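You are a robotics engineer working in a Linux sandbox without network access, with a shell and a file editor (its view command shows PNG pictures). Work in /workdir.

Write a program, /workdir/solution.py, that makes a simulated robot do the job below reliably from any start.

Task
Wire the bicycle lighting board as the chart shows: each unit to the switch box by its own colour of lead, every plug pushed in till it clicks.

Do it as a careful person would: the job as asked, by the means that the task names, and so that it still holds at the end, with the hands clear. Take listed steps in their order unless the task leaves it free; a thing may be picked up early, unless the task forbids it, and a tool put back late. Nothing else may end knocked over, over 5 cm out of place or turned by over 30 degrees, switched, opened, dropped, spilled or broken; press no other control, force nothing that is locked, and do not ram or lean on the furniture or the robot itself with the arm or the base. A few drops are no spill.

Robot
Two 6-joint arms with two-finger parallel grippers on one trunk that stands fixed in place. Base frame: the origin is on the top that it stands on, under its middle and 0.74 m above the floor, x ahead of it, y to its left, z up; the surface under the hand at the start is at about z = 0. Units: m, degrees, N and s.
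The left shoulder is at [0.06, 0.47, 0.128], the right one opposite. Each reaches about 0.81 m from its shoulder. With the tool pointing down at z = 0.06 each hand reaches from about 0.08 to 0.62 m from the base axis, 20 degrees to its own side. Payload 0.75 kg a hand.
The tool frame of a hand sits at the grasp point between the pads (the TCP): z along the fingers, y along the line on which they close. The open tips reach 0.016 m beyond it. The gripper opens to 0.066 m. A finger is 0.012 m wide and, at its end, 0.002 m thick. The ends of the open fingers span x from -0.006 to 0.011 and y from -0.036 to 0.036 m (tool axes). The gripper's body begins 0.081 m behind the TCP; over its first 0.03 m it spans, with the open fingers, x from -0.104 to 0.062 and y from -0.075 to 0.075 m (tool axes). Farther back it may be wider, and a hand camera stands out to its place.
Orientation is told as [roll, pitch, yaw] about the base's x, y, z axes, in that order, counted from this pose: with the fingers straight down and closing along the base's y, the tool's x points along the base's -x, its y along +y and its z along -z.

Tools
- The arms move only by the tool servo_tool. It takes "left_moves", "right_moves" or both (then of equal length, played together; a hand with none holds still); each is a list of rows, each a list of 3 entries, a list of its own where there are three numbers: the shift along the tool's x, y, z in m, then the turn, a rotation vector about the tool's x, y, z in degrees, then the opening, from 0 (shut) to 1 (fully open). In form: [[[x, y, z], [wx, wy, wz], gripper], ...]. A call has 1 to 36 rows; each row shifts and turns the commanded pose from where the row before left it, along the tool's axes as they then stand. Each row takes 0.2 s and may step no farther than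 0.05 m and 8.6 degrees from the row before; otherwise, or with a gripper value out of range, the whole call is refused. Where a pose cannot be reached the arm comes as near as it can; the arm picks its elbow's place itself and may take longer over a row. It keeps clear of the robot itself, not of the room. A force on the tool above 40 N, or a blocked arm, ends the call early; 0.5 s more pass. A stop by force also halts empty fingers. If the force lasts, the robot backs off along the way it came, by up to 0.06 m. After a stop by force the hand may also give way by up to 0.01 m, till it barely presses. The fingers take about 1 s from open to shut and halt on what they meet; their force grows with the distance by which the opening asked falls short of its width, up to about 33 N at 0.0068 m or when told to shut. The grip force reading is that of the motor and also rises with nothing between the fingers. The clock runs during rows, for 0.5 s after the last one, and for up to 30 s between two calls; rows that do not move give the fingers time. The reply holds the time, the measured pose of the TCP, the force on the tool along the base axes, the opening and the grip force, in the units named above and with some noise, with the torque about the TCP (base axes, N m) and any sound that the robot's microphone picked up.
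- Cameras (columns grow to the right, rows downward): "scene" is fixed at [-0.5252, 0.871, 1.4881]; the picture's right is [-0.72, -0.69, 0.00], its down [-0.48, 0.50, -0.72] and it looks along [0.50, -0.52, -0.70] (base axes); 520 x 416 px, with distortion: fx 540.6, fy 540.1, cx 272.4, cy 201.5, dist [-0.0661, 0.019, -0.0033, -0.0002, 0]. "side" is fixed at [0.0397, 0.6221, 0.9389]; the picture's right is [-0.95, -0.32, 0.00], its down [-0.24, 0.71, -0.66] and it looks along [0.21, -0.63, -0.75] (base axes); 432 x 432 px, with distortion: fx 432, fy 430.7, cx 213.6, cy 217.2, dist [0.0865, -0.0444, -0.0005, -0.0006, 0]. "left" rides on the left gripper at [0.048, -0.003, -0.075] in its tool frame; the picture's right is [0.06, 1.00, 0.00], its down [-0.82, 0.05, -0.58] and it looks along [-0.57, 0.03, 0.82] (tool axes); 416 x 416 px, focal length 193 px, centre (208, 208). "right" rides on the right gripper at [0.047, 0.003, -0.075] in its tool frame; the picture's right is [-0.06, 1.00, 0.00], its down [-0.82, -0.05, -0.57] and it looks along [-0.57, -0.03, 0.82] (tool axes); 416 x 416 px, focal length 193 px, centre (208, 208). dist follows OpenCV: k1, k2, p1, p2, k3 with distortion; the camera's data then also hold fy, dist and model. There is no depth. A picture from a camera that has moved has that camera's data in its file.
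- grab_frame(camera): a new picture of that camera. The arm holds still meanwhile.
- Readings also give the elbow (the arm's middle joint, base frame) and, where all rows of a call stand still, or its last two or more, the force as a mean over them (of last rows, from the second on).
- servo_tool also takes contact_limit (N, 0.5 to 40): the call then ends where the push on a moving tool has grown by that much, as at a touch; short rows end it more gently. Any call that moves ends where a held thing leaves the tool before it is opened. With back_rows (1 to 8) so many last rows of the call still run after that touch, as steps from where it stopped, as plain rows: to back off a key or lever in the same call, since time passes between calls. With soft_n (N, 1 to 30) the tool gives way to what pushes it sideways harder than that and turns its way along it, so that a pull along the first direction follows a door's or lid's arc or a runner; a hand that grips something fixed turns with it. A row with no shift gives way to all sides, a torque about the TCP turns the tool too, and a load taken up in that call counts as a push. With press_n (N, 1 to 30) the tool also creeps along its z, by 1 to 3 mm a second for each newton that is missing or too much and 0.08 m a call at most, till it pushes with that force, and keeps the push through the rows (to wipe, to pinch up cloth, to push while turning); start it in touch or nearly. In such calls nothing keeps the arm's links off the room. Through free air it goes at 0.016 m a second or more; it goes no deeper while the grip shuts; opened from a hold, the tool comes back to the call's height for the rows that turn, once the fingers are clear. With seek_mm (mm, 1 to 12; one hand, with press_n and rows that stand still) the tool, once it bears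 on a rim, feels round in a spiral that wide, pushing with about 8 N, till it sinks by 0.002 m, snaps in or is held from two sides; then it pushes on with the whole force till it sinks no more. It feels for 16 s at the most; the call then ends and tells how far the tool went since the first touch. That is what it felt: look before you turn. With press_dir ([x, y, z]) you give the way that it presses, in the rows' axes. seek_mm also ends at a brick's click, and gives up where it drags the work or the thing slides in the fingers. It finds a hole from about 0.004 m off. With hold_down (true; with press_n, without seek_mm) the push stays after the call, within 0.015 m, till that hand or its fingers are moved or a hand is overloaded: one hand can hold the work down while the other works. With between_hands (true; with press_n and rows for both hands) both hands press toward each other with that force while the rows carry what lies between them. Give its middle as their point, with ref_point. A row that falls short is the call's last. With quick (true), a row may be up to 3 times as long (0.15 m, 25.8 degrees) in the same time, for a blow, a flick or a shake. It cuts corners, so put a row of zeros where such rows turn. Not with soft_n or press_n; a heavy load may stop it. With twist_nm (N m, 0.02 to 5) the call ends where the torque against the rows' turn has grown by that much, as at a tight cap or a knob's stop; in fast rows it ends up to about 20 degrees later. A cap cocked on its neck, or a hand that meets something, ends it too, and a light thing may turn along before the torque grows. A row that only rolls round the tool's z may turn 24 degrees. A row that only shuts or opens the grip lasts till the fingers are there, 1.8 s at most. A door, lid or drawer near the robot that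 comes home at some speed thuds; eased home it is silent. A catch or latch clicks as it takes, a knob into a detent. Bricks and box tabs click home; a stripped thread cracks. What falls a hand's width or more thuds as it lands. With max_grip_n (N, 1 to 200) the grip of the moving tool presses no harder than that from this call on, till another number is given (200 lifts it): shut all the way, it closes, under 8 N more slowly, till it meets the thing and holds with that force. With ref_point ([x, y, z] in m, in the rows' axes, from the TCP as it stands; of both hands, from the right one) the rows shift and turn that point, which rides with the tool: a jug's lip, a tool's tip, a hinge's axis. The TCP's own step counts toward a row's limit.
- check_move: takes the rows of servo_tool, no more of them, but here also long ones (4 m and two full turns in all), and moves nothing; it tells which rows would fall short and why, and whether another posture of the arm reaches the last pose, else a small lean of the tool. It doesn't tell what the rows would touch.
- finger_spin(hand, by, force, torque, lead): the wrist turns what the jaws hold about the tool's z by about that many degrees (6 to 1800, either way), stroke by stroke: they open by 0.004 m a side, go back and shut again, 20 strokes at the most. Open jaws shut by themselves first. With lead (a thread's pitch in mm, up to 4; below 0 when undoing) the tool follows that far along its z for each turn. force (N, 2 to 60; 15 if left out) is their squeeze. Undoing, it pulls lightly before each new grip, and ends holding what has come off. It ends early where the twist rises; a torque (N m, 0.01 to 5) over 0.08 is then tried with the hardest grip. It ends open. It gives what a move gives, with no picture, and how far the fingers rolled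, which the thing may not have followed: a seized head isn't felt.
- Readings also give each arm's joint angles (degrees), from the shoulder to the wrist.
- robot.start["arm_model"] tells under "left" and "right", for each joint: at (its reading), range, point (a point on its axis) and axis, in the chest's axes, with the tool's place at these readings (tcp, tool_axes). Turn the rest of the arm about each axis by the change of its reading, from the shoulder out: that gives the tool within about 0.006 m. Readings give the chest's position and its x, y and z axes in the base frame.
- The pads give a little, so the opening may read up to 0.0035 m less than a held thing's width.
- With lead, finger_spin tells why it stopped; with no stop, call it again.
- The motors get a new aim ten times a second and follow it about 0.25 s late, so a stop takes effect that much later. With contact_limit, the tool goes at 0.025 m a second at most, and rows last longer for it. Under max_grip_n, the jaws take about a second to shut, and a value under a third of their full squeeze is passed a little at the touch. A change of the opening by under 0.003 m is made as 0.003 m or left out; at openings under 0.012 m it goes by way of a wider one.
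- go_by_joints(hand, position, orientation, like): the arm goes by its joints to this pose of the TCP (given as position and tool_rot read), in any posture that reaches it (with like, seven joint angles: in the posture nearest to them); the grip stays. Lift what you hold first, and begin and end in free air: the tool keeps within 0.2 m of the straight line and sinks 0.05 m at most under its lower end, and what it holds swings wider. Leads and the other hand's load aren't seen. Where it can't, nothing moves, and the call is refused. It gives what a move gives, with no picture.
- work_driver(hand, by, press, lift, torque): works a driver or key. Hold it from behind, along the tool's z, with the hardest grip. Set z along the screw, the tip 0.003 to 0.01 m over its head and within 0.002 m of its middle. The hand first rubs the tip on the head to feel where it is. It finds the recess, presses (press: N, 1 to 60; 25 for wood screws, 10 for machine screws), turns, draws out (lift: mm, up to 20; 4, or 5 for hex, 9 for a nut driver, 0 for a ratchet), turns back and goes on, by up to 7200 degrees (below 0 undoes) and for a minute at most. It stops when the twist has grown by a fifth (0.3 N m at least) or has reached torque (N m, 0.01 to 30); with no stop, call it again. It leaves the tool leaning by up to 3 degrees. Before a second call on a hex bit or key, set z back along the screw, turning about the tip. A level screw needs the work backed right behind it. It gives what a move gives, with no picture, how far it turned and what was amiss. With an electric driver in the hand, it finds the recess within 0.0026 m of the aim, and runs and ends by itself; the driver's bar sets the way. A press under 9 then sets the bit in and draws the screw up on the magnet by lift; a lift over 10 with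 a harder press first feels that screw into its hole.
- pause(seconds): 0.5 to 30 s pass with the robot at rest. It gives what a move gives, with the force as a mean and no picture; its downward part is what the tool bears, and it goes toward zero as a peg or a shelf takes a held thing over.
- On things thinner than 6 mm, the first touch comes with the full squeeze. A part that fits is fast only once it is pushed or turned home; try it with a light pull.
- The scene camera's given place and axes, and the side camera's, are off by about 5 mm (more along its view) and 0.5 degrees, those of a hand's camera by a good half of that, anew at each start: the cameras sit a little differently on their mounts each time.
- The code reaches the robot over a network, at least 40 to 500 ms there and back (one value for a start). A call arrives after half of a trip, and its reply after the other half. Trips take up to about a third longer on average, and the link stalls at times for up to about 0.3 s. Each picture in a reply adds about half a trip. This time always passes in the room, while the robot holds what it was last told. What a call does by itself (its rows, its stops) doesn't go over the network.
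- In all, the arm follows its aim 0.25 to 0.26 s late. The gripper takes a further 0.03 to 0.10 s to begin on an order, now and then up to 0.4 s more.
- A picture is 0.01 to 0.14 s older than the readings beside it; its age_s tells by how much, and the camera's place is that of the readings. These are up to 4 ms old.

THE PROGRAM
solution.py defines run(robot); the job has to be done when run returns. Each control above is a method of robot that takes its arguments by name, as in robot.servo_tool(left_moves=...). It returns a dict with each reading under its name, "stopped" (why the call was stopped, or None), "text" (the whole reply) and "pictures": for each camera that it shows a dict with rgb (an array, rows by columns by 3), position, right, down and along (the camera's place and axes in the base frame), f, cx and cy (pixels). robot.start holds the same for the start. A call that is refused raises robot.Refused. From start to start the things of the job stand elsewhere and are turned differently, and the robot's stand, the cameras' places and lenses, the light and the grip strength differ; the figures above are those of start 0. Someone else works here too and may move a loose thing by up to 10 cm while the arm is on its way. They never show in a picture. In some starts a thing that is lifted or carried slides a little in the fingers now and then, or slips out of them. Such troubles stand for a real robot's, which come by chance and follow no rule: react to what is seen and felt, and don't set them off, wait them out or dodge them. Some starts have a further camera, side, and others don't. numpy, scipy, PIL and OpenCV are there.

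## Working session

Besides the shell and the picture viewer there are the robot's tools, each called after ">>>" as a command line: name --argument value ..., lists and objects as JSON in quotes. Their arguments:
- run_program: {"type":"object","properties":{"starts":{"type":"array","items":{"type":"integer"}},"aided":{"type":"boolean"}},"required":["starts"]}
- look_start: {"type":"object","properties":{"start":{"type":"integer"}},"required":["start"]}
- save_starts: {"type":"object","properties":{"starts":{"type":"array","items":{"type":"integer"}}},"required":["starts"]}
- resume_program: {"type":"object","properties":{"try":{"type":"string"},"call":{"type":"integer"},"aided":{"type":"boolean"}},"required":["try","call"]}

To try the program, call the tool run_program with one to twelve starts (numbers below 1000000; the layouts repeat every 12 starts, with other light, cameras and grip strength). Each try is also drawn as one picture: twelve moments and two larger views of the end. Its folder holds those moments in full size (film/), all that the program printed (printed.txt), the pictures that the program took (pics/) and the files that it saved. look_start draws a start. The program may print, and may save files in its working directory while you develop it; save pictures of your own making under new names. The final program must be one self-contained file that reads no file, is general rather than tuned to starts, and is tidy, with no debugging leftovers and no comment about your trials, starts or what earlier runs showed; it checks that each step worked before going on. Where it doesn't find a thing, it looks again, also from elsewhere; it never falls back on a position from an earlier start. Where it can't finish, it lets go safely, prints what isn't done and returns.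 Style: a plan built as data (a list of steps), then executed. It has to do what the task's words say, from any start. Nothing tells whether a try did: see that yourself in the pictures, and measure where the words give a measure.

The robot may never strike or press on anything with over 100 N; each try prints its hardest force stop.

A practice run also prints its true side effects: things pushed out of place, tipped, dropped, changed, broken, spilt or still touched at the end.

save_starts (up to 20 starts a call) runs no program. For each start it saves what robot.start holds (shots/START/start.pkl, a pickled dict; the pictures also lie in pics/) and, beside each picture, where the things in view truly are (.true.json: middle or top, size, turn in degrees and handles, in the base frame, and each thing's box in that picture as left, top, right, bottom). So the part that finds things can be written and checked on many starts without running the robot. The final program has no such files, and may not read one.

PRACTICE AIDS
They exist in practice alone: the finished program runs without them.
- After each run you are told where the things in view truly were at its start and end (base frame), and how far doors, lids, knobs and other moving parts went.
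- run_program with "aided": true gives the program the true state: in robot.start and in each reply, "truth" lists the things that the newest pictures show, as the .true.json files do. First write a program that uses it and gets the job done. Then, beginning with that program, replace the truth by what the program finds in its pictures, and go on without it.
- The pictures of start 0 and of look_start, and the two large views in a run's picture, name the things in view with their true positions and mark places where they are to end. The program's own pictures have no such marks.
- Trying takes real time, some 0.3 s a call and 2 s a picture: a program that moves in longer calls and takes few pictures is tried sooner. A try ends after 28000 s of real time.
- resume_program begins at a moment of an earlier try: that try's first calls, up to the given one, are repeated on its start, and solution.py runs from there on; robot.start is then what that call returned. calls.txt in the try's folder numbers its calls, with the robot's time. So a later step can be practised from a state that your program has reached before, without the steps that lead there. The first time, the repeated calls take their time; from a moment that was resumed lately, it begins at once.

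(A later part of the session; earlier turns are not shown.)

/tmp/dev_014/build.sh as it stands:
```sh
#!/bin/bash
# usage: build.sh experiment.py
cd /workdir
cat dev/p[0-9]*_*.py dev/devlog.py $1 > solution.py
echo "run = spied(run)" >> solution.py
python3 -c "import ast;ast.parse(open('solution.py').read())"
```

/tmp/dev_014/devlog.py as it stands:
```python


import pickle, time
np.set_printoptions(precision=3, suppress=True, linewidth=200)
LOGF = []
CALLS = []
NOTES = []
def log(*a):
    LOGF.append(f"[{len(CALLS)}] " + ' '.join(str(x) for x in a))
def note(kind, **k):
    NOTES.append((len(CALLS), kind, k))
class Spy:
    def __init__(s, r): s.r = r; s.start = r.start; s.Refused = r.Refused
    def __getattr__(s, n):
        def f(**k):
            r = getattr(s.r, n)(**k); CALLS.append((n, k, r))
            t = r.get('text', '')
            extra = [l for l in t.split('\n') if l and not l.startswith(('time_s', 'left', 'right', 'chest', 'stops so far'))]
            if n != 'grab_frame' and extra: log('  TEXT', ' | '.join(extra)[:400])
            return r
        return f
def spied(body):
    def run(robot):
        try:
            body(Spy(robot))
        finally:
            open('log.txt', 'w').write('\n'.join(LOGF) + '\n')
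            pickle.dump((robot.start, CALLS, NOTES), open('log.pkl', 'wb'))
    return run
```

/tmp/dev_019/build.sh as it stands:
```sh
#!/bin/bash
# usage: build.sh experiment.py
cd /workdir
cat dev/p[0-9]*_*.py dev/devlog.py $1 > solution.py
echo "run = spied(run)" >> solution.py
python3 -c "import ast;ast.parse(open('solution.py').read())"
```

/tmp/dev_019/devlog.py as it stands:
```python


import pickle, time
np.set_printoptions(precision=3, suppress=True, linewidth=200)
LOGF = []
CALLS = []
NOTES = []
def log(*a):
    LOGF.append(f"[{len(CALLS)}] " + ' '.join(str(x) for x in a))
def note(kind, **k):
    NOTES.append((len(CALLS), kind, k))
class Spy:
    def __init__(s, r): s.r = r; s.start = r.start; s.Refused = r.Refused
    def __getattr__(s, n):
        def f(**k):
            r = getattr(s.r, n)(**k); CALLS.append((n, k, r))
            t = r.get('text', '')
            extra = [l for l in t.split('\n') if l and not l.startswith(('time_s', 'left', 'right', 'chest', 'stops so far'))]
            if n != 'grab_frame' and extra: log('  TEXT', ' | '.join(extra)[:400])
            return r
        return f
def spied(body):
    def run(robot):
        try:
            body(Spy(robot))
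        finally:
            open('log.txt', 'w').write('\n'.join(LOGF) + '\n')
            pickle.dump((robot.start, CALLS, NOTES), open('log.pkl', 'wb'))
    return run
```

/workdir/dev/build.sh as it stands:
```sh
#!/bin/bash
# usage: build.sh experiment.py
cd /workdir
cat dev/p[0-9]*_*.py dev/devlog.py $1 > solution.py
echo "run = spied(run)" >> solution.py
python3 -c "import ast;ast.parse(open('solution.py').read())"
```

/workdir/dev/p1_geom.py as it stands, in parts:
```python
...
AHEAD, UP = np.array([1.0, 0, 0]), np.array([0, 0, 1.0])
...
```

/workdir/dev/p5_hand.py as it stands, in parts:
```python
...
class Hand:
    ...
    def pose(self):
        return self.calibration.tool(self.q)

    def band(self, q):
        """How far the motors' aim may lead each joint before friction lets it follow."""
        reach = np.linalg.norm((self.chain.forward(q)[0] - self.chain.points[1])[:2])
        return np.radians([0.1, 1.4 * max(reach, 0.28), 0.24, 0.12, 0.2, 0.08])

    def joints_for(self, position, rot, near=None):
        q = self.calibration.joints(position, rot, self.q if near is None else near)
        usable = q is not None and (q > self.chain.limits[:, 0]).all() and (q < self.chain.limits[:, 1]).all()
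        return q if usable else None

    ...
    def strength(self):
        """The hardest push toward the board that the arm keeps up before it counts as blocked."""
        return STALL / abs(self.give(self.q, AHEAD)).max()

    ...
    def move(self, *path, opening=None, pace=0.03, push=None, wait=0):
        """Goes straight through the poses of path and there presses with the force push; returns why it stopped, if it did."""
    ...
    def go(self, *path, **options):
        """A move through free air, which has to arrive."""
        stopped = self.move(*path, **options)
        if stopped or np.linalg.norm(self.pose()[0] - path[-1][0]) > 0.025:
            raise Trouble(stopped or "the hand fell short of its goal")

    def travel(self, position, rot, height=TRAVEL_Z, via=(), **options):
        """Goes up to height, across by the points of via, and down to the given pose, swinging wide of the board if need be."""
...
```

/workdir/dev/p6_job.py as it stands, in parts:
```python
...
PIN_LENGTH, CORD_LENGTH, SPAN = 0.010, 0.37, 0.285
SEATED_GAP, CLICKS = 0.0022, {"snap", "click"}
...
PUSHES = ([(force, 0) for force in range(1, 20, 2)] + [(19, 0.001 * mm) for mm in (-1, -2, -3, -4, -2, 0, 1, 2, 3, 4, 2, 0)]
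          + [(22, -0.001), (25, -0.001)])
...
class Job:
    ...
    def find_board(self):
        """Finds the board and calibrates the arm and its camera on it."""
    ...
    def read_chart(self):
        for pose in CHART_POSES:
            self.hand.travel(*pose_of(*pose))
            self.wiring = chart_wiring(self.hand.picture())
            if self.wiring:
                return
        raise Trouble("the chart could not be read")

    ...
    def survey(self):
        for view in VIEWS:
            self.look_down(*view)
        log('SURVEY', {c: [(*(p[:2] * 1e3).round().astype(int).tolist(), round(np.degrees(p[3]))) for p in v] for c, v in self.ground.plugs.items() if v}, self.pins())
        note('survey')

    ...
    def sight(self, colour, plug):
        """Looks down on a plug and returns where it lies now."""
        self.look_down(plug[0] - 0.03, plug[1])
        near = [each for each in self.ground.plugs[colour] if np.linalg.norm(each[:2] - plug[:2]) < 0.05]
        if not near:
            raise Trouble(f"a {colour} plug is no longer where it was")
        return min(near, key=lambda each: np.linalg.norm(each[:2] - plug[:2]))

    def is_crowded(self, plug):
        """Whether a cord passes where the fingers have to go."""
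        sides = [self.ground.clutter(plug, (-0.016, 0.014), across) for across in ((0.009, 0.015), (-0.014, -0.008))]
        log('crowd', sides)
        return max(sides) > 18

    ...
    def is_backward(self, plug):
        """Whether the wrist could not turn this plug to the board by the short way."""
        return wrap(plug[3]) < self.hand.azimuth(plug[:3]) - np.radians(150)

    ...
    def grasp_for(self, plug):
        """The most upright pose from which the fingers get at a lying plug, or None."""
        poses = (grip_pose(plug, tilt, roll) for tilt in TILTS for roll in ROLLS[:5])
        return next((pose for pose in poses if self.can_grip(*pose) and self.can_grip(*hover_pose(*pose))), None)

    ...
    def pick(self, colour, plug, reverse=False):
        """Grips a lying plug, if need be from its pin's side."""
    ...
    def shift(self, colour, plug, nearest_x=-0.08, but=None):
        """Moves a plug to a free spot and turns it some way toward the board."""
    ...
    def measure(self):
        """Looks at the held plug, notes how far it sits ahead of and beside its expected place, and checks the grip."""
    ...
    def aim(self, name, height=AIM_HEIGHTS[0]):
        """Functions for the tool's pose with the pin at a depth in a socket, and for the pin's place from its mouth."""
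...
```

>>> run_program --starts '[110,120,121,127,129,130,126,131]' --aided true

```text
start 110: the program ran to its end; ended at 1031 s after 697 calls; force stops 0; side effects: none; picture: runs/026_start110/film.png
truly, at the start (base frame, m): blue lead middle [0.218, 0.015, 0.003]; blue plug middle [0.311, 0.061, 0.006], turned 98.0 degrees; blue plug middle [0.32, -0.002, 0.006], turned 98.0 degrees; black lead middle [0.195, -0.099, 0.003]; black plug middle [0.287, -0.048, 0.006], turned 101.0 degrees; black plug middle [0.299, -0.111, 0.006], turned 101.0 degrees; white lead middle [0.237, -0.214, 0.003]; white plug middle [0.332, -0.17, 0.006], turned 97.0 degrees; white plug middle [0.34, -0.233, 0.006], turned 97.0 degrees; yellow lead middle [0.179, -0.318, 0.003]; yellow plug middle [0.265, -0.259, 0.006], turned 107.0 degrees; yellow plug middle [0.284, -0.321, 0.006], turned 106.0 degrees; red lead middle [0.257, -0.331, 0.004]; red plug middle [0.35, -0.283, 0.006], turned 100.0 degrees; red plug middle [0.361, -0.347, 0.006], turned 100.0 degrees; bell leaflet middle [0.572, 0.37, 0.133], turned -90.0 degrees
truly, at the end (base frame, m): blue lead middle [0.326, -0.299, 0.025]; blue plug middle [0.4, -0.375, 0.046], turned 91.0 degrees; blue plug middle [0.4, -0.191, 0.045], turned 90.0 degrees; black lead middle [0.31, -0.003, 0.024]; black plug middle [0.4, 0.06, 0.045], turned 90.0 degrees; black plug middle [0.4, -0.083, 0.045], turned 90.0 degrees; white lead middle [0.327, -0.329, 0.021]; white plug middle [0.4, -0.227, 0.045], turned 90.0 degrees; white plug middle [0.4, -0.445, 0.045], turned 90.0 degrees; yellow lead middle [0.323, -0.228, 0.028]; yellow plug middle [0.4, -0.3, 0.045], turned 90.0 degrees; yellow plug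 middle [0.4, -0.155, 0.045], turned 91.0 degrees; red lead middle [0.319, -0.061, 0.029]; red plug middle [0.4, -0.119, 0.045], turned 90.0 degrees; red plug middle [0.4, -0.015, 0.046], turned 92.0 degrees; bell leaflet middle [0.572, 0.37, 0.133], turned -90.0 degrees

start 120: the program ran to its end; ended at 895 s after 650 calls; force stops 0; side effects: none; picture: runs/026_start120/film.png
truly, at the start (base frame, m): blue lead middle [0.184, 0.035, 0.004]; blue plug middle [0.279, 0.079, 0.006], turned 98.0 degrees; blue plug middle [0.286, 0.015, 0.006], turned 98.0 degrees; black lead middle [0.263, 0.034, 0.003]; black plug middle [0.367, 0.021, 0.006], turned 65.0 degrees; black plug middle [0.34, -0.037, 0.006], turned 65.0 degrees; white lead middle [0.237, -0.114, 0.003]; white plug middle [0.338, -0.141, 0.006], turned 57.0 degrees; white plug middle [0.303, -0.195, 0.006], turned 57.0 degrees; yellow lead middle [0.202, -0.274, 0.003]; yellow plug middle [0.305, -0.254, 0.006], turned 83.0 degrees; yellow plug middle [0.297, -0.318, 0.006], turned 83.0 degrees; red lead middle [0.261, -0.452, 0.003]; red plug middle [0.359, -0.419, 0.006], turned 91.0 degrees; red plug middle [0.36, -0.483, 0.006], turned 91.0 degrees; thumb lever middle [0.246, 0.386, 0.056], turned to -0.0 degrees (shut 0.0, open 24.0)
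truly, at the end (base frame, m): blue lead middle [0.328, -0.298, 0.023]; blue plug middle [0.4, -0.375, 0.045], turned 90.0 degrees; blue plug middle [0.4, -0.191, 0.045], turned 90.0 degrees; black lead middle [0.309, -0.009, 0.022]; black plug middle [0.399, 0.06, 0.045], turned 90.0 degrees; black plug middle [0.4, -0.083, 0.045], turned 90.0 degrees; white lead middle [0.333, -0.342, 0.024]; white plug middle [0.4, -0.445, 0.045], turned 90.0 degrees; white plug middle [0.4, -0.227, 0.045], turned 91.0 degrees; yellow lead middle [0.309, -0.224, 0.022]; yellow plug middle [0.4, -0.155, 0.045], turned 90.0 degrees; yellow plug middle [0.4, -0.3, 0.045], turned 90.0 degrees; red lead middle [0.322, -0.053, 0.027]; red plug middle [0.4, -0.119, 0.045], turned 90.0 degrees; red plug middle [0.4, -0.015, 0.046], turned 90.0 degrees; thumb lever middle [0.246, 0.386, 0.056], turned to -0.0 degrees (shut 0.0, open 24.0)
truly, parts that move: thumb lever turns from 0 (shut) to 24 (open) degrees: -0 at the start, -0 to -0 on the way, -0 at the end

start 121: the program ran to its end; ended at 1090 s after 697 calls; force stops 0; side effects: none; picture: runs/026_start121/film.png
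truly, at the start (base frame, m): blue lead middle [0.189, -0.001, 0.003]; blue plug middle [0.282, 0.046, 0.006], turned 99.0 degrees; blue plug middle [0.291, -0.017, 0.006], turned 99.0 degrees; black lead middle [0.186, -0.101, 0.003]; black plug middle [0.282, -0.061, 0.006], turned 99.0 degrees; black plug middle [0.287, -0.124, 0.006], turned 94.0 degrees; white lead middle [0.18, -0.195, 0.003]; white plug middle [0.273, -0.164, 0.006], turned 90.0 degrees; white plug middle [0.286, -0.226, 0.006], turned 87.0 degrees; yellow lead middle [0.233, -0.316, 0.003]; yellow plug middle [0.322, -0.261, 0.006], turned 104.0 degrees; yellow plug middle [0.337, -0.323, 0.006], turned 104.0 degrees; red lead middle [0.271, -0.404, 0.003]; red plug middle [0.374, -0.386, 0.006], turned 82.0 degrees; red plug middle [0.365, -0.449, 0.006], turned 82.0 degrees; thumb lever middle [0.246, 0.386, 0.056], turned to -0.0 degrees (shut 0.0, open 24.0)
truly, at the end (base frame, m): blue lead middle [0.328, -0.298, 0.024]; blue plug middle [0.4, -0.375, 0.045], turned 90.0 degrees; blue plug middle [0.4, -0.191, 0.045], turned 90.0 degrees; black lead middle [0.309, -0.011, 0.023]; black plug middle [0.4, 0.06, 0.045], turned 90.0 degrees; black plug middle [0.4, -0.083, 0.045], turned 90.0 degrees; white lead middle [0.332, -0.342, 0.024]; white plug middle [0.4, -0.445, 0.045], turned 90.0 degrees; white plug middle [0.4, -0.227, 0.045], turned 90.0 degrees; yellow lead middle [0.309, -0.224, 0.022]; yellow plug middle [0.4, -0.155, 0.045], turned 90.0 degrees; yellow plug middle [0.4, -0.3, 0.045], turned 90.0 degrees; red lead middle [0.319, -0.057, 0.027]; red plug middle [0.4, -0.119, 0.045], turned 90.0 degrees; red plug middle [0.4, -0.015, 0.045], turned 90.0 degrees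; thumb lever middle [0.246, 0.386, 0.056], turned to -0.0 degrees (shut 0.0, open 24.0)
truly, parts that move: thumb lever turns from 0 (shut) to 24 (open) degrees: -0 at the start, -0 to -0 on the way, -0 at the end

start 127: the program ran to its end; ended at 1119 s after 780 calls; force stops 0; side effects: none; picture: runs/026_start127/film.png
truly, at the start (base frame, m): blue lead middle [0.282, 0.092, 0.003]; blue plug middle [0.384, 0.07, 0.006], turned 60.0 degrees; blue plug middle [0.352, 0.015, 0.006], turned 60.0 degrees; black lead middle [0.241, -0.037, 0.003]; black plug middle [0.342, -0.064, 0.006], turned 57.0 degrees; black plug middle [0.307, -0.118, 0.006], turned 57.0 degrees; white lead middle [0.325, -0.191, 0.003]; white plug middle [0.424, -0.158, 0.006], turned 90.0 degrees; white plug middle [0.424, -0.222, 0.006], turned 90.0 degrees; yellow lead middle [0.215, -0.181, 0.003]; yellow plug middle [0.318, -0.193, 0.006], turned 65.0 degrees; yellow plug middle [0.291, -0.252, 0.006], turned 65.0 degrees; red lead middle [0.278, -0.404, 0.003]; red plug middle [0.382, -0.404, 0.006], turned 72.0 degrees; red plug middle [0.363, -0.465, 0.006], turned 72.0 degrees; thumb lever middle [0.296, 0.386, 0.056], turned to -0.0 degrees (shut 0.0, open 24.0)
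truly, at the end (base frame, m): blue lead middle [0.375, -0.299, 0.026]; blue plug middle [0.45, -0.375, 0.045], turned 90.0 degrees; blue plug middle [0.45, -0.191, 0.045], turned 90.0 degrees; black lead middle [0.359, -0.009, 0.023]; black plug middle [0.45, 0.06, 0.045], turned 90.0 degrees; black plug middle [0.45, -0.083, 0.045], turned 90.0 degrees; white lead middle [0.389, -0.341, 0.022]; white plug middle [0.45, -0.445, 0.045], turned 91.0 degrees; white plug middle [0.45, -0.227, 0.045], turned 90.0 degrees; yellow lead middle [0.359, -0.227, 0.022]; yellow plug middle [0.45, -0.155, 0.045], turned 90.0 degrees; yellow plug middle [0.45, -0.3, 0.045], turned 90.0 degrees; red lead middle [0.37, -0.059, 0.027]; red plug middle [0.45, -0.119, 0.045], turned 90.0 degrees; red plug middle [0.45, -0.015, 0.045], turned 90.0 degrees; thumb lever middle [0.296, 0.386, 0.056], turned to -0.0 degrees (shut 0.0, open 24.0)
truly, parts that move: thumb lever turns from 0 (shut) to 24 (open) degrees: -0 at the start, -0 to -0 on the way, -0 at the end

start 129: the program ran to its end; ended at 1220 s after 759 calls; force stops 0; side effects: none; picture: runs/026_start129/film.png
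truly, at the start (base frame, m): blue lead middle [0.32, 0.067, 0.003]; blue plug middle [0.42, 0.095, 0.006], turned 88.0 degrees; blue plug middle [0.417, 0.031, 0.006], turned 88.0 degrees; black lead middle [0.268, -0.031, 0.003]; black plug middle [0.37, -0.051, 0.006], turned 61.0 degrees; black plug middle [0.339, -0.107, 0.006], turned 61.0 degrees; white lead middle [0.309, -0.17, 0.004]; white plug middle [0.409, -0.139, 0.006], turned 85.0 degrees; white plug middle [0.403, -0.203, 0.006], turned 85.0 degrees; yellow lead middle [0.25, -0.262, 0.004]; yellow plug middle [0.331, -0.195, 0.006], turned 114.0 degrees; yellow plug middle [0.353, -0.255, 0.006], turned 108.0 degrees; red lead middle [0.3, -0.323, 0.003]; red plug middle [0.404, -0.323, 0.006], turned 72.0 degrees; red plug middle [0.385, -0.384, 0.006], turned 72.0 degrees; thumb lever middle [0.296, 0.386, 0.056], turned to -0.0 degrees (shut 0.0, open 24.0)
truly, at the end (base frame, m): blue lead middle [0.374, -0.293, 0.025]; blue plug middle [0.45, -0.375, 0.045], turned 90.0 degrees; blue plug middle [0.45, -0.191, 0.045], turned 90.0 degrees; black lead middle [0.359, -0.007, 0.024]; black plug middle [0.45, 0.06, 0.045], turned 90.0 degrees; black plug middle [0.45, -0.083, 0.045], turned 90.0 degrees; white lead middle [0.392, -0.33, 0.034]; white plug middle [0.45, -0.444, 0.045], turned -90.0 degrees; white plug middle [0.45, -0.227, 0.045], turned 90.0 degrees; yellow lead middle [0.366, -0.248, 0.023]; yellow plug middle [0.45, -0.155, 0.045], turned 90.0 degrees; yellow plug middle [0.45, -0.3, 0.045], turned 90.0 degrees; red lead middle [0.367, -0.06, 0.033]; red plug middle [0.45, -0.119, 0.045], turned 89.0 degrees; red plug middle [0.449, -0.015, 0.044], turned 88.0 degrees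; thumb lever middle [0.296, 0.386, 0.056], turned to -0.0 degrees (shut 0.0, open 24.0)
truly, parts that move: thumb lever turns from 0 (shut) to 24 (open) degrees: -0 at the start, -0 to -0 on the way, -0 at the end

start 130: the program ran to its end; ended at 1021 s after 764 calls; force stops 0; side effects: none; picture: runs/026_start130/film.png
truly, at the start (base frame, m): blue lead middle [0.161, -0.03, 0.003]; blue plug middle [0.263, -0.011, 0.006], turned 83.0 degrees; blue plug middle [0.255, -0.074, 0.006], turned 83.0 degrees; black lead middle [0.255, -0.093, 0.003]; black plug middle [0.346, -0.042, 0.006], turned 102.0 degrees; black plug middle [0.358, -0.104, 0.006], turned 100.0 degrees; white lead middle [0.253, -0.158, 0.004]; white plug middle [0.357, -0.168, 0.006], turned 70.0 degrees; white plug middle [0.333, -0.226, 0.006], turned 65.0 degrees; yellow lead middle [0.195, -0.315, 0.003]; yellow plug middle [0.295, -0.284, 0.006], turned 89.0 degrees; yellow plug middle [0.294, -0.348, 0.006], turned 89.0 degrees; red lead middle [0.261, -0.485, 0.003]; red plug middle [0.329, -0.406, 0.006], turned 122.0 degrees; red plug middle [0.362, -0.461, 0.006], turned 122.0 degrees; thumb lever middle [0.246, 0.386, 0.056], turned to -0.0 degrees (shut 0.0, open 24.0)
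truly, at the end (base frame, m): blue lead middle [0.324, -0.295, 0.023]; blue plug middle [0.4, -0.375, 0.045], turned 90.0 degrees; blue plug middle [0.4, -0.191, 0.045], turned 90.0 degrees; black lead middle [0.309, -0.004, 0.024]; black plug middle [0.399, 0.06, 0.044], turned 90.0 degrees; black plug middle [0.4, -0.083, 0.045], turned 89.0 degrees; white lead middle [0.331, -0.341, 0.025]; white plug middle [0.4, -0.445, 0.045], turned 90.0 degrees; white plug middle [0.4, -0.227, 0.045], turned 90.0 degrees; yellow lead middle [0.309, -0.224, 0.022]; yellow plug middle [0.4, -0.155, 0.045], turned 90.0 degrees; yellow plug middle [0.4, -0.3, 0.045], turned 90.0 degrees; red lead middle [0.321, -0.057, 0.026]; red plug middle [0.4, -0.119, 0.045], turned 90.0 degrees; red plug middle [0.4, -0.015, 0.046], turned 90.0 degrees; thumb lever middle [0.246, 0.386, 0.056], turned to -0.0 degrees (shut 0.0, open 24.0)
truly, parts that move: thumb lever turns from 0 (shut) to 24 (open) degrees: -0 at the start, -0 to -0 on the way, -0 at the end

start 126: the program ran to its end; ended at 1281 s after 893 calls; force stops 0; side effects: none; picture: runs/026_start126/film.png
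truly, at the start (base frame, m): blue lead middle [0.215, 0.1, 0.003]; blue plug middle [0.319, 0.093, 0.006], turned 68.0 degrees; blue plug middle [0.295, 0.033, 0.006], turned 68.0 degrees; black lead middle [0.217, -0.078, 0.003]; black plug middle [0.315, -0.043, 0.006], turned 92.0 degrees; black plug middle [0.317, -0.107, 0.006], turned 92.0 degrees; white lead middle [0.234, -0.181, 0.003]; white plug middle [0.335, -0.155, 0.006], turned 86.0 degrees; white plug middle [0.331, -0.219, 0.006], turned 86.0 degrees; yellow lead middle [0.213, -0.263, 0.003]; yellow plug middle [0.317, -0.263, 0.006], turned 72.0 degrees; yellow plug middle [0.297, -0.324, 0.006], turned 72.0 degrees; red lead middle [0.275, -0.422, 0.003]; red plug middle [0.375, -0.394, 0.006], turned 88.0 degrees; red plug middle [0.373, -0.458, 0.006], turned 88.0 degrees; bell leaflet middle [0.572, 0.37, 0.133], turned -90.0 degrees
truly, at the end (base frame, m): blue lead middle [0.326, -0.295, 0.022]; blue plug middle [0.4, -0.375, 0.045], turned 90.0 degrees; blue plug middle [0.4, -0.191, 0.045], turned 90.0 degrees; black lead middle [0.311, 0.002, 0.027]; black plug middle [0.4, 0.059, 0.045], turned 92.0 degrees; black plug middle [0.4, -0.083, 0.045], turned 89.0 degrees; white lead middle [0.33, -0.341, 0.025]; white plug middle [0.4, -0.445, 0.045], turned 90.0 degrees; white plug middle [0.4, -0.227, 0.045], turned 90.0 degrees; yellow lead middle [0.31, -0.222, 0.022]; yellow plug middle [0.4, -0.155, 0.045], turned 90.0 degrees; yellow plug middle [0.4, -0.3, 0.045], turned 91.0 degrees; red lead middle [0.324, -0.072, 0.029]; red plug middle [0.4, -0.119, 0.045], turned 90.0 degrees; red plug middle [0.399, -0.015, 0.046], turned 92.0 degrees; bell leaflet middle [0.572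, 0.37, 0.133], turned -90.0 degrees

start 131: the program ran to its end; ended at 1278 s after 740 calls; force stops 0; side effects: none; picture: runs/026_start131/film.png
truly, at the start (base frame, m): blue lead middle [0.215, 0.018, 0.003]; blue plug middle [0.293, 0.087, 0.006], turned 114.0 degrees; blue plug middle [0.319, 0.028, 0.006], turned 114.0 degrees; black lead middle [0.244, -0.106, 0.003]; black plug middle [0.332, -0.049, 0.006], turned 105.0 degrees; black plug middle [0.348, -0.111, 0.006], turned 105.0 degrees; white lead middle [0.192, -0.183, 0.003]; white plug middle [0.293, -0.158, 0.006], turned 88.0 degrees; white plug middle [0.289, -0.222, 0.006], turned 86.0 degrees; yellow lead middle [0.273, -0.315, 0.003]; yellow plug middle [0.373, -0.284, 0.006], turned 89.0 degrees; yellow plug middle [0.372, -0.348, 0.006], turned 89.0 degrees; red lead middle [0.258, -0.468, 0.003]; red plug middle [0.351, -0.421, 0.006], turned 98.0 degrees; red plug middle [0.36, -0.485, 0.006], turned 98.0 degrees; thumb lever middle [0.246, 0.386, 0.056], turned to -0.0 degrees (shut 0.0, open 24.0)
truly, at the end (base frame, m): blue lead middle [0.327, -0.297, 0.023]; blue plug middle [0.4, -0.375, 0.045], turned 90.0 degrees; blue plug middle [0.4, -0.191, 0.045], turned 90.0 degrees; black lead middle [0.309, -0.005, 0.025]; black plug middle [0.4, 0.06, 0.045], turned 90.0 degrees; black plug middle [0.4, -0.083, 0.045], turned 90.0 degrees; white lead middle [0.331, -0.341, 0.024]; white plug middle [0.4, -0.445, 0.045], turned 90.0 degrees; white plug middle [0.4, -0.227, 0.045], turned 91.0 degrees; yellow lead middle [0.309, -0.227, 0.022]; yellow plug middle [0.4, -0.155, 0.045], turned 90.0 degrees; yellow plug middle [0.4, -0.3, 0.045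], turned 90.0 degrees; red lead middle [0.324, -0.055, 0.024]; red plug middle [0.4, -0.119, 0.045], turned 90.0 degrees; red plug middle [0.4, -0.015, 0.045], turned 90.0 degrees; thumb lever middle [0.246, 0.386, 0.056], turned to -0.0 degrees (shut 0.0, open 24.0)
truly, parts that move: thumb lever turns from 0 (shut) to 24 (open) degrees: -0 at the start, -0 to -0 on the way, -0 at the end
```

```bash
cd /workdir; python3 dev/summ.py '026_*'
```

```text
026_start110 blarewhyeblu snaps 10 17 15 17 19/18 19 15 15 17 15 15 | hand max x 5.1 rise 5.6 min score 0.28
     67 TROUBLE injected drop at [-243.  156.   54.]
     69 TROUBLE the held thing left the tool
     139 TROUBLE injected drop at [-51.  71.  53.]
     141 TROUBLE the held thing left the tool
     226 TROUBLE injected drop at [-139.   66.   86.]
     228 TROUBLE the held thing left the tool
026_start120 blareyebluwh snaps 10 17 17 15 19 13 19 19 19 15 19 | hand max x 3.3 rise 5.9 min score 0.22
     442 TROUBLE injected drop at [-102.  -35.   72.]
     444 TROUBLE the held thing left the tool
026_start121 blareyebluwh snaps 10 17 19 15 15 15 15 19 13 15 15 | hand max x 5.5 rise 4.6 min score 0.21
     45 TROUBLE injected drop at [-168.  200.   54.]
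     47 TROUBLE the held thing left the tool
     133 TROUBLE injected drop at [-76. 214.  65.]
     135 TROUBLE the held thing left the tool
     185 TROUBLE injected drop at [-121.  213.   85.]
     187 TROUBLE the held thing left the tool
026_start126 reyeblublawh snaps 10 19 19/14 19 17 19 15 22!/23 19 19 17 19 | hand max x 1.7 rise 6.4 min score 0.15 [(5.5,0.73),(4.5,0.76),(5.5,0.73)]
     226 TROUBLE injected drop at [-61. 138.  55.]
     228 TROUBLE the held thing left the tool
     464 TROUBLE injected drop at [-112. -149.   85.]
     466 TROUBLE the held thing left the tool
     516 TROUBLE injected drop at [-193. -151.   86.]
     518 TROUBLE the held thing left the tool
     703 stopped in row 3 (right hand): the arm was blocked; the commanded pose is now the mea
     721 PRESS DYNAMO 0.0055 0.0053
026_start127 blarewhyeblu snaps 10 17 17 13 19 13 17 19 17 19 15 | hand max x 1.7 rise 5.3 min score 0.24
     222 TROUBLE injected drop at [-72.  33.  60.]
     224 TROUBLE the held thing left the tool
     277 TROUBLE injected drop at [-83.  35.  64.]
     279 TROUBLE the held thing left the tool
     329 TROUBLE injected drop at [-213.   30.   85.]
     331 TROUBLE the held thing left the tool
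     349 TUG red [-232.   -4.] 43
     368 TROUBLE the red lead had to be drawn clear
026_start129 rewhyeblubla snaps 10 17 15 19 17 15 19/19 15 15 22/23 17 | hand max x 2.3 rise 7.9 min score 0.20
     159 TROUBLE injected drop at [-60. 134.  52.]
     161 TROUBLE the held thing left the tool
     291 TROUBLE injected drop at [-119.  -72.   83.]
     292 heard: thud
     293 TROUBLE the held thing left the tool
     385 TROUBLE injected drop at [-103. -286.   65.]
     387 TROUBLE the held thing left the tool
     688 heard: snap | stopped in row 3 (right hand): the arm was blocked; the commanded pose 
026_start130 blareyebluwh snaps 10 17 15 17 17 17 15 15 15 17 17 | hand max x 2.5 rise 7.7 min score 0.20
     46 TROUBLE injected drop at [-214.  -73.   58.]
     48 TROUBLE the held thing left the tool
     212 TROUBLE injected drop at [-119.   72.   83.]
     214 TROUBLE the held thing left the tool
     415 TROUBLE injected drop at [-240.   77.   57.]
     417 TROUBLE the held thing left the tool
026_start131 blareyebluwh snaps 10 17 19 15 15 17 19 19 19 17 19 | hand max x 2.5 rise 6.3 min score 0.18
     45 TROUBLE injected drop at [-153.  239.   54.]
     47 TROUBLE the held thing left the tool
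     152 TROUBLE injected drop at [ -65. -104.   85.]
     154 TROUBLE the held thing left the tool
     349 TROUBLE injected drop at [-142.  -21.   83.]
     351 TROUBLE the held thing left the tool
```

```bash
cd /workdir; awk -F'[][]' '$2>=655 && $2<=745' runs/026_start126/log.txt | grep -v " look " | cut -c1-1100; echo; awk -F'[][]' '$2>=640 && $2<=690' runs/026_start129/log.txt | grep -v " look " | cut -c1-1100
```

```text
[660] SURVEY {'black': [(-227, 40, -21), (-217, 89, -22)], 'red': [(-137, 91, 162)], 'white': [(-210, 20, 4), (-234, -44, 4)]} []
[660] PLUG black DYNAMO
[662] crowd [0, 0]
[662] crowd [0, 0]
[662] crowd [0, 0]
[664] hover black [-217.   89.] -22 [-0.8  0.4] 0 0.65
[671] down [ 0.2 -0.8  0.8] [-0.2 -3.2  4.3] aside [0. 0. 0.] [-23.  20.   0.]
[672] grip 0.0105 [-3.6  0.  14.7] 19.9
[674] in hand [0.9 1.7] -2.2 0.4 0.0105
[675] carried False
[676] in hand [1.2 1.5] -2.0 0.33 0.0105
[680] approach DYNAMO [-2.4 -0.9 -1.9]
[703]   TEXT stopped in row 3 (right hand): the arm was blocked; the commanded pose is now the measured one
[703] PUSH False 7.7 1:[-1.  -0.4  3.1][ -6 -11   0] 3:[-0.5  0.   2.6][ -9 -11   3] 5:[-0.1  0.6  0.8][-4  3  7] 7:[0.4 0.7 0.7][-8 -4  4] 9:[0.9 0.9 0.8][-10  -7   3] 11:[1.6 1.1 0.6][-15  -9   3] 13:[ 3.3  0.9 -0.8][-15 -10   3] 15:[ 3.7  1.  -0.9][-7  9  4] 17:[ 3.8  1.1 -1. ][-9 10  2] 19:[ 4.   1.2 -0.9][-7 18  0] 19:[ 4.1  1.1 -0.9][-9 15 -2] 19:[ 4.1  1.1 -1. ][-8 17  4] 19:[ 4.2  1.2 -1. ][-11  10   3] 19:[ 4.9  1.8 -4. ][-16  -2   0] 19:[ 4.7  1.4 -3.6][-18  -6  -3] 19:[ 4.5  1.4 -3.6][-6 18 -2] 19:[ 4.5  1.5 -2.9][-11  10 -10] 19:[5.5 1.1 2. ][-6 23 -6] 19:[5.8 1.2 2.8][-15   3 -11] 19:[5.8 0.8 4.3][-16   1 -12] 19:[5.8 0.6 4.4][-12  14  -3] 19:[5.8 0.6 4.4][-12  12   4] 22:[ 6.5 -0.4  4.5][ -6 -13  -3]
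[708] SEAT TAIL LAMP [(-0.5, 0.71)]
[708] SEAT HEADLAMP [(0.5, 0.6)]
[710] SEAT TAIL [(-0.5, 0.69)]
[710] SEAT HEAD [(0.5, 0.59)]
[710] SEAT BATT [(0.0, 0.59)]
[712] SEAT BATTERY [(0.5, 0.55)]
[716] SEAT DYNAMO [(5.5, 0.73), (4.5, 0.76), (5.5, 0.73)]
[721] PRESS DYNAMO 0.0055 0.0053
[732]   TEXT heard: snap
[732] PUSH True 10.1 1:[ 5.5  0.3 -0.8][-2 -4  0] 3:[ 5.5  0.4 -0.9][-2  6  0] 5:[ 5.5  1.  -1.5][-4  4 -4] 7:[ 5.5  1.1 -1.2][-2 11 -4] 7:[ 5.5  1.1 -0.7][-6  1 -6] 9:[ 5.4  1.3 -0.2][-5  9 -3] 11:[5.7 1.5 0.2][-7  6 -4] 13:[5.8 1.1 0.9][-12   0  -5] 15:[6.  1.  1.5][-10   6  -4] 17:[6.5 1.1 0.8][-7 16  0] 19:[10.1 -1.2  1.8][-17  -2  -4]
[733] bottom [10.4 -0.5  2.1] [-21.2 -11.8   0.4]
[738] SEAT DYNAMO [(0.0, 0.72)]
[744] PLUG black DYN

[645] SURVEY {'black': [(-234, 104, -8), (-235, 44, -4)]} []
[645] PLUG black DYNAMO
[647] crowd [0, 0]
[647] crowd [0, 0]
[647] crowd [0, 0]
[649] hover black [-233.  104.] -9 [-1.1  0.1] 0 0.65
[656] down [ 0.8  0.  -0.1] [-0.9 -0.6  4.2] aside [0. 0. 0.] [-9. 20.  0.]
[657] grip 0.0105 [-3.   0.  13.7] 20.1
[659] in hand [0.1 0.4] -3.0 0.41 0.0105
[660] carried False
[661] in hand [0.4 0.3] -3.1 0.35 0.0109
[665] approach DYNAMO [-3.6  0.6 -0.7]
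[688]   TEXT heard: snap | stopped in row 3 (right hand): the arm was blocked; the commanded pose is now the measured one
[688] PUSH True 11.8 1:[-1.  -0.1  0. ][-6 -8 -1] 3:[-0.2 -0.1  0.1][-9 -9 -2] 5:[ 1.  -0.4  0.2][-12 -12  -1] 7:[2.  0.2 0.3][-8 -1  3] 9:[3.3 0.2 0.2][-10   0   3] 11:[3.9 0.1 0.2][-14  -6   3] 13:[ 4.   0.3 -0. ][-12   0   3] 15:[ 4.3  0.4 -0. ][-11   6   2] 17:[ 4.2  0.4 -0.1][-18  -5  -2] 19:[4.6 0.2 0. ][-18  -2  -3] 19:[4.7 0.3 0.1][-17   0   0] 19:[ 4.8  0.3 -0. ][-14   3   2] 19:[ 5.7  0.8 -1.6][-15   4   6] 19:[ 5.8  0.7 -1.9][-22  -8   8] 19:[ 5.9  0.9 -2.8][-23  -9   6] 19:[ 5.8  0.8 -2.8][-23  -8  -1] 19:[ 5.8  1.  -2.6][-11   8  -6] 19:[ 5.8  1.  -2.5][-6 17 -6] 19:[ 5.8  0.8 -2.1][-10  10 -10] 19:[ 6.   0.7 -1.4][-4 19 -7] 19:[ 6.1  0.6 -0.9][-11  10  -8] 19:[ 6.1  0.4 -0.3][-13   4  -7] 22:[11.3 -0.4  1.3][ 1  0 -1]
```

```bash
cd /workdir; cat > dev/pushstat.py <<'E'
import sys,re,glob,os,collections
S=collections.defaultdict(list)
for g in sys.argv[1:]:
  for d in sorted(glob.glob(f'/workdir/runs/{g}')):
    if not os.path.exists(d+'/log.txt'): continue
    name=None
    for l in open(d+'/log.txt'):
        m=re.match(r'\[(\d+)\] +(.*)',l)
        if not m: continue
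        t=m[2]
        if t.startswith('approach'): name=re.match(r'approach ([A-Z ]+) \[',t)[1]; kind=''
        if t.startswith('PRESS'): name=re.match(r'PRESS ([A-Z ]+) ',t)[1]; kind='P'
        if t.startswith('PUSH'):
            tr=re.findall(r'(\d+):(\[[^\]]*\])(\[[^\]]*\])',t)
            n19=sum(f=='19' for f,_,_ in tr)
            S[name].append(kind+tr[-1][0]+('' if 'True' in t else '!')+(f'+{n19-1}' if n19>1 else ''))
for k,v in S.items(): print(f'{k:10s}',' '.join(v))
E
python3 dev/pushstat.py '02[0-6]_*'
```

```text
HEAD       17 15 15 15 17 17 15 17 19 19+1 15 15 19 15 19 17 17 15 17 17 17 19+2 17 13 15 19 17 19+9 17 15
HEADLAMP   17 17 15 15 15 17 19 15 19 17 15 17 15 15 17 17 15 17 17 17 17 15 15 19 15 17 19 15 15 15
BATT       19+3 17 17 17 19+1 19 15 19+2 15 17 19 17 19 15 19 19 19+2 15 19 19 19 15 17 15 15 19 13 17 17 17
BATTERY    19+1 15 19 17 17 19+1 19 19 17 17 17 19 19 15 19 17 17 19 17 15 19+1 19+9 19+8 19 15 19+2 19 15 17 19
TAIL       19 17 13 19 19 17 15 17 17 19 13 17 15 15 17 19 17 15 17 17 19 19+1 15 19 19+2 19+1 19 15 15 17
TAIL LAMP  19+1 17 13 17 17 17 19 19 17 15 15 17 17 17 19+1 13 13 17 19 17 19 15 19+1 13 15 15 15 15 19
DYNAMO     22+12 15 19+11 17 19+1 19 17 19+1 19+1 17 19 19 19 17 19 15 17 19 17 19 19+2 19+12 17 17 17 22!+12 P19 17 22+12 17 19
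DYN        19 17 17 15 17 15 13 17 17 19 17 19 19 19 19 19+2 17 15 17 13 19 19 15 17 19 19 17 17 15 19
HORN       15 17 13 13 19 15 17 17 19 17 15 19 13! 25+12 17 17 19+2 17 17 15 13 19+1 17 15 15 15 17 13 19 17 17
HORN UNIT  15 15 13 19 17 17 15 17 17 15 15 15 17 13 17 17 17 13 17 13 19+11 19 19 19 15 19+1 17 17 17 19
```

```bash
cd /workdir; python3 - <<'E'
import re,glob,os
for d in sorted(glob.glob('/workdir/runs/02[0-6]_*')):
    if not os.path.exists(d+'/log.txt'): continue
    for l in open(d+'/log.txt'):
        m=re.match(r'\[(\d+)\] +(.*)',l)
        if not m: continue
        t=m[2]
        if t.startswith('in hand'): ih=t
        if t.startswith('approach'): name=re.match(r'approach ([A-Z ]+) \[',t)[1]; k=m[1]
        if t.startswith('PUSH'):
            tr=re.findall(r'(\d+):(\[[^\]]*\])(\[[^\]]*\])',t)
            if sum(f=='19' for f,_,_ in tr)>6:
                print(os.path.basename(d),name,k,ih)
                print('   ',' '.join(f"{f}:{','.join(a[1:-1].split())}({','.join(b[1:-1].split())})" for f,a,b in tr if int(f)>=13))
E
```

```text
022_start102 DYNAMO 475 in hand [2.2 1. ] -3.0 0.34 0.0105
    13:2.6,0.8,-0.4(-15,-4,4) 15:2.7,1.2,-1.5(-10,8,4) 17:2.8,1.2,-1.7(-13,0,-3) 19:2.7,1.3,-1.7(-9,13,0) 19:2.7,1.4,-1.7(-14,5,1) 19:2.7,1.3,-1.7(-14,8,4) 19:2.8,1.4,-1.7(-21,-6,2) 19:2.9,1.5,-1.9(-17,2,7) 19:2.8,1.4,-2.(-14,7,6) 19:2.9,1.5,-2.(-20,-6,0) 19:2.9,1.5,-2.(-19,-4,-4) 19:2.9,1.4,-1.7(-13,5,-5) 19:4.2,1.,2.2(-15,1,-6) 19:4.3,1.,3.(-13,8,-6) 19:4.5,1.1,3.5(-14,6,-6) 19:7.2,1.2,3.3(-9,12,0) 22:8.8,-0.3,3.2(-4,-8,-3)
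022_start105 DYNAMO 473 in hand [1.2 1.6] -1.8 0.31 0.0104
    13:4.1,0.2,0.2(-20,-11,3) 15:4.8,0.4,-0.8(-22,-12,3) 17:4.9,0.6,-0.8(-22,-7,3) 19:5.2,1.1,-1.3(-20,-2,4) 19:5.2,0.9,-1.4(-24,-10,2) 19:5.3,0.9,-1.6(-15,1,6) 19:5.6,1.4,-1.9(-17,1,8) 19:6.4,1.5,-3.9(-24,-12,6) 19:6.3,1.5,-4.(-20,-4,1) 19:6.2,1.7,-3.8(-8,15,-4) 19:5.7,1.,-2.6(-5,18,-6) 19:5.7,1.,-2.1(-10,10,-9) 19:6.,0.8,-1.2(-8,12,-9) 19:6.2,0.6,-0.4(-11,10,-9) 19:10.7,0.1,1.7(-4,18,-7)
025_start12009 HORN 257 in hand [ 0.  -1.1] 6.4 0.39 0.0106
    13:4.3,0.1,-0.1(-19,-6,2) 15:4.3,-0.,-0.3(-18,-2,4) 17:4.6,0.2,-0.3(-18,-1,4) 19:4.7,0.3,-0.4(-19,0,1) 19:4.8,0.1,-0.6(-19,-2,4) 19:5.4,0.,-1.4(-20,-2,5) 19:6.1,0.3,-2.9(-19,-2,6) 19:7.1,0.,-5.1(-19,-1,5) 19:7.,-0.2,-4.8(-18,-2,-6) 19:6.8,-0.1,-4.3(-15,1,-11) 19:6.9,-0.3,-2.6(-14,2,-11) 19:7.1,-0.2,-2.(-15,1,-11) 19:7.3,-0.1,-1.6(-13,2,-10) 19:7.8,-0.2,-0.7(-13,3,-11) 19:8.2,0.,-0.2(-13,2,-9) 19:8.9,-0.,0.5(-13,2,-8) 22:9.9,0.,1.1(-16,2,1) 25:13.9,-0.1,3.(-24,-3,-3)
025_start8406 HORN UNIT 746 in hand [ 2.3 -0.9] -1.9 0.36 0.0106
    13:3.2,-0.,0.9(-18,-1,4) 15:3.4,-0.1,-0.1(-21,-1,3) 17:3.6,-0.2,-0.3(-23,-1,5) 19:3.8,-0.2,-0.5(-26,-1,2) 19:4.1,-0.,-0.8(-23,-1,4) 19:5.4,0.,-1.5(-21,-1,6) 19:6.4,-0.1,-2.4(-22,-1,7) 19:7.,-0.1,-3.1(-24,0,8) 19:7.1,-0.,-3.3(-22,0,-1) 19:7.,0.,-3.3(-12,0,-11) 19:7.1,0.,-2.7(-13,0,-14) 19:7.7,-0.2,-0.6(-13,0,-12) 19:10.1,0.1,2.6(-10,0,-13) 19:10.3,-0.2,3.5(-16,0,-13) 19:11.8,-0.,3.5(-24,-1,-3)
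025_start9607 DYNAMO 106 in hand [ 1.8 -0.6] -3.9 0.34 0.0106
    13:4.6,0.1,0.5(-17,-7,2) 15:5.,0.6,-1.(-23,-14,3) 17:5.1,0.5,-1.(-22,-9,1) 19:5.2,0.5,-1.(-19,-3,3) 19:5.2,0.5,-1.1(-19,-2,3) 19:5.3,0.6,-1.1(-18,-1,3) 19:6.,0.6,-1.7(-21,-7,4) 19:7.2,1.2,-4.(-21,-8,5) 19:7.2,1.1,-4.(-23,-7,-2) 19:6.9,0.7,-3.6(-20,-3,-6) 19:7.,0.8,-3.(-9,13,-7) 19:7.1,0.7,-2.2(-6,19,-4) 19:7.2,0.6,-1.8(-7,18,-8) 19:7.3,0.4,-1.1(-11,9,-9) 19:9.8,-0.6,0.5(-6,14,-7) 19:12.1,-1.6,3.5(-24,-12,-10)
025_start9607 BATTERY 303 in hand [ 0.8 -0.3] -3.8 0.43 0.0106
    13:5.5,-0.1,-0.3(-16,-4,4) 15:5.7,-0.2,-0.7(-18,-7,2) 17:6.,-0.3,-1.(-13,7,4) 19:6.,-0.4,-1.(-18,-1,0) 19:6.,-0.4,-1.(-24,-6,2) 19:6.2,-0.4,-1.2(-21,-6,5) 19:6.4,-0.4,-1.4(-24,-9,5) 19:7.,-0.6,-2.3(-18,-1,7) 19:7.8,-0.5,-2.7(-22,-5,6) 19:7.8,-0.4,-2.7(-18,-1,-2) 19:7.8,-0.5,-2.5(-9,12,-4) 19:7.7,-0.5,-2.2(-11,9,-7) 19:12.6,-0.9,1.9(-10,7,-10)
026_start110 BATTERY 365 in hand [ 1.  -1.2] -4.7 0.44 0.0108
    13:4.3,-0.6,-1.(-18,-10,0) 15:4.7,-0.2,-0.9(-16,-1,2) 17:5.1,-0.2,-0.8(-21,-10,-2) 19:5.5,-0.3,-0.7(-21,-7,-2) 19:5.6,0.1,-1.2(-14,6,3) 19:6.3,-0.1,-1.9(-16,4,5) 19:6.3,-0.3,-1.9(-21,-6,3) 19:6.4,-0.3,-2.1(-22,-7,6) 19:6.5,-0.3,-2.1(-23,-9,2) 19:6.6,-0.5,-1.9(-22,-8,-1) 19:6.6,-0.5,-1.8(-18,-3,-3) 19:11.2,-0.8,1.3(-10,10,-3)
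026_start126 DYNAMO 680 in hand [1.2 1.5] -2.0 0.33 0.0105
    13:3.3,0.9,-0.8(-15,-10,3) 15:3.7,1.,-0.9(-7,9,4) 17:3.8,1.1,-1.(-9,10,2) 19:4.,1.2,-0.9(-7,18,0) 19:4.1,1.1,-0.9(-9,15,-2) 19:4.1,1.1,-1.(-8,17,4) 19:4.2,1.2,-1.(-11,10,3) 19:4.9,1.8,-4.(-16,-2,0) 19:4.7,1.4,-3.6(-18,-6,-3) 19:4.5,1.4,-3.6(-6,18,-2) 19:4.5,1.5,-2.9(-11,10,-10) 19:5.5,1.1,2.(-6,23,-6) 19:5.8,1.2,2.8(-15,3,-11) 19:5.8,0.8,4.3(-16,1,-12) 19:5.8,0.6,4.4(-12,14,-3) 19:5.8,0.6,4.4(-12,12,4) 22:6.5,-0.4,4.5(-6,-13,-3)
026_start129 HEAD 530 in hand [-1.2  0.4] 2.5 0.39 0.0109
    13:6.9,-0.2,-0.4(-22,-8,2) 15:7.2,-0.2,-0.3(-21,-4,4) 17:7.4,-0.2,-0.5(-23,-6,1) 19:7.4,-0.3,-0.3(-23,-6,2) 19:7.7,-0.2,-0.4(-26,-8,3) 19:8.4,-0.3,-0.7(-21,-2,6) 19:8.8,-0.4,-1.1(-23,-6,7) 19:9.6,-0.3,-2.3(-26,-8,8) 19:9.7,-0.3,-2.4(-24,-5,6) 19:9.7,-0.4,-2.4(-26,-8,0) 19:9.7,-0.4,-2.2(-21,-4,-5) 19:9.8,-0.5,-1.7(-19,-3,-11) 19:14.2,-0.6,1.9(-11,3,-12)
026_start129 DYNAMO 665 in hand [0.4 0.3] -3.1 0.35 0.0109
    13:4.,0.3,-0.(-12,0,3) 15:4.3,0.4,-0.(-11,6,2) 17:4.2,0.4,-0.1(-18,-5,-2) 19:4.6,0.2,0.(-18,-2,-3) 19:4.7,0.3,0.1(-17,0,0) 19:4.8,0.3,-0.(-14,3,2) 19:5.7,0.8,-1.6(-15,4,6) 19:5.8,0.7,-1.9(-22,-8,8) 19:5.9,0.9,-2.8(-23,-9,6) 19:5.8,0.8,-2.8(-23,-8,-1) 19:5.8,1.,-2.6(-11,8,-6) 19:5.8,1.,-2.5(-6,17,-6) 19:5.8,0.8,-2.1(-10,10,-10) 19:6.,0.7,-1.4(-4,19,-7) 19:6.1,0.6,-0.9(-11,10,-8) 19:6.1,0.4,-0.3(-13,4,-7) 22:11.3,-0.4,1.3(1,0,-1)
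```

```bash
cd /workdir; cat > dev/e31.py <<'E'


# practice only: repeated pushes into one socket with variants of the push
def push_variant(self, place, miss, ahead, variant):
    hand, lift = self.hand, 0.0
    hand.heard -= CLICKS
    trace = []
    for force, height in PUSHES:
        for _ in range(3 if 7 <= force <= 11 else 1):
            x, y, z = miss()
            inside = x + ahead > 0.003
            if inside and variant in 'CE':
                height = height + 0.001 if _ == 0 else height
            lift = np.clip(lift - 600 * (z - height), -5, 5)
            position, rot = place(x + 0.001)
            if inside and variant in 'BCDE':
                position = position + [0, y, 0]
            if inside and variant in 'DE':
                goal = hand.joints_for(hand.pose()[0] + 0.001 * AHEAD, hand.pose()[1])
                hand.slack = hand.slack.copy()
                hand.slack[1] = np.sign(goal - hand.q)[1] * hand.band(goal)[1]
            push = np.array([force if force > 20 else min(force, hand.strength()), 0, lift])
            stopped = hand.move((position + height * UP, rot), push=push, wait=3)
            trace.append(f"{force}:{(miss() * 1e3).round(1)}{np.round(hand.force).astype(int)}")
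            if stopped or hand.heard & CLICKS or abs(miss()[2]) < 0.001:
                break
        depth = miss()[0] + ahead
        if stopped or hand.heard & CLICKS or (force >= 13 and depth < 0.002) or depth > 1.5 * PIN_LENGTH:
            break
    log('PUSH', bool(hand.heard & {'snap'}), variant, round(depth * 1e3, 1), ' '.join(trace))
    hand.move(hand.pose(), push=np.zeros(3), wait=1)


def run(robot):
    job = Job(robot)
    hand = job.hand
    job.find_board(); job.read_chart(); job.survey()
    plug = max((p for p in job.ground.plugs['blue']), key=lambda p: p[1])
    plug = job.sight('blue', plug)
    for _ in range(2):
        if job.is_crowded(plug) or job.is_backward(plug) or not job.grasp_for(plug):
            plug = job.sight('blue', job.shift('blue', plug))
    job.pick('blue', plug)
    job.measure()
    rng = np.random.default_rng(1)
    try:
      for bias in (0.0, -0.001, 0.001, -0.0015):
        for variant in rng.permutation(list(VARIANTS)):
            hold = job.hold
            place, miss = job.aim(NAME)
            position, rot = place(-0.07)
            hand.travel(position + 0.025 * UP, rot, height=0.07)
            job.measure()
            hold.tip[1] -= bias
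            place, miss = job.aim(NAME)
            hand.go(place(-0.03 - hold.ahead), place(-0.016 - hold.ahead), pace=0.012, wait=1)
            for depth in (-0.010, -0.006, -0.003):
                hand.go(place(depth - hold.ahead), pace=0.003, wait=1)
            log('approach', NAME, (miss() * 1e3).round(1), 'bias', bias)
            push_variant(job, place, miss, hold.ahead, variant)
            hand.heard.discard('pop')
            for force in range(2, 24, 2):
                if miss()[0] + hold.ahead < 0.002: break
                position, rot = place(miss()[0] - 0.001)
                hand.move((position, rot), push=np.array([-min(force, hand.strength()), 0, 0]), wait=1)
            log('pulled', force, (miss() * 1e3).round(1))
            position, rot = hand.pose()
            hand.move((position - 0.004 * AHEAD, rot), push=np.zeros(3), wait=1)
            hand.go(place(-0.03), pace=0.008)
    except Trouble as t:
        log('TROUBLE', t)
NAME, VARIANTS = 'DYNAMO', 'ABCDE'
E
bash dev/build.sh dev/e31.py
```

```text
(no output)
```

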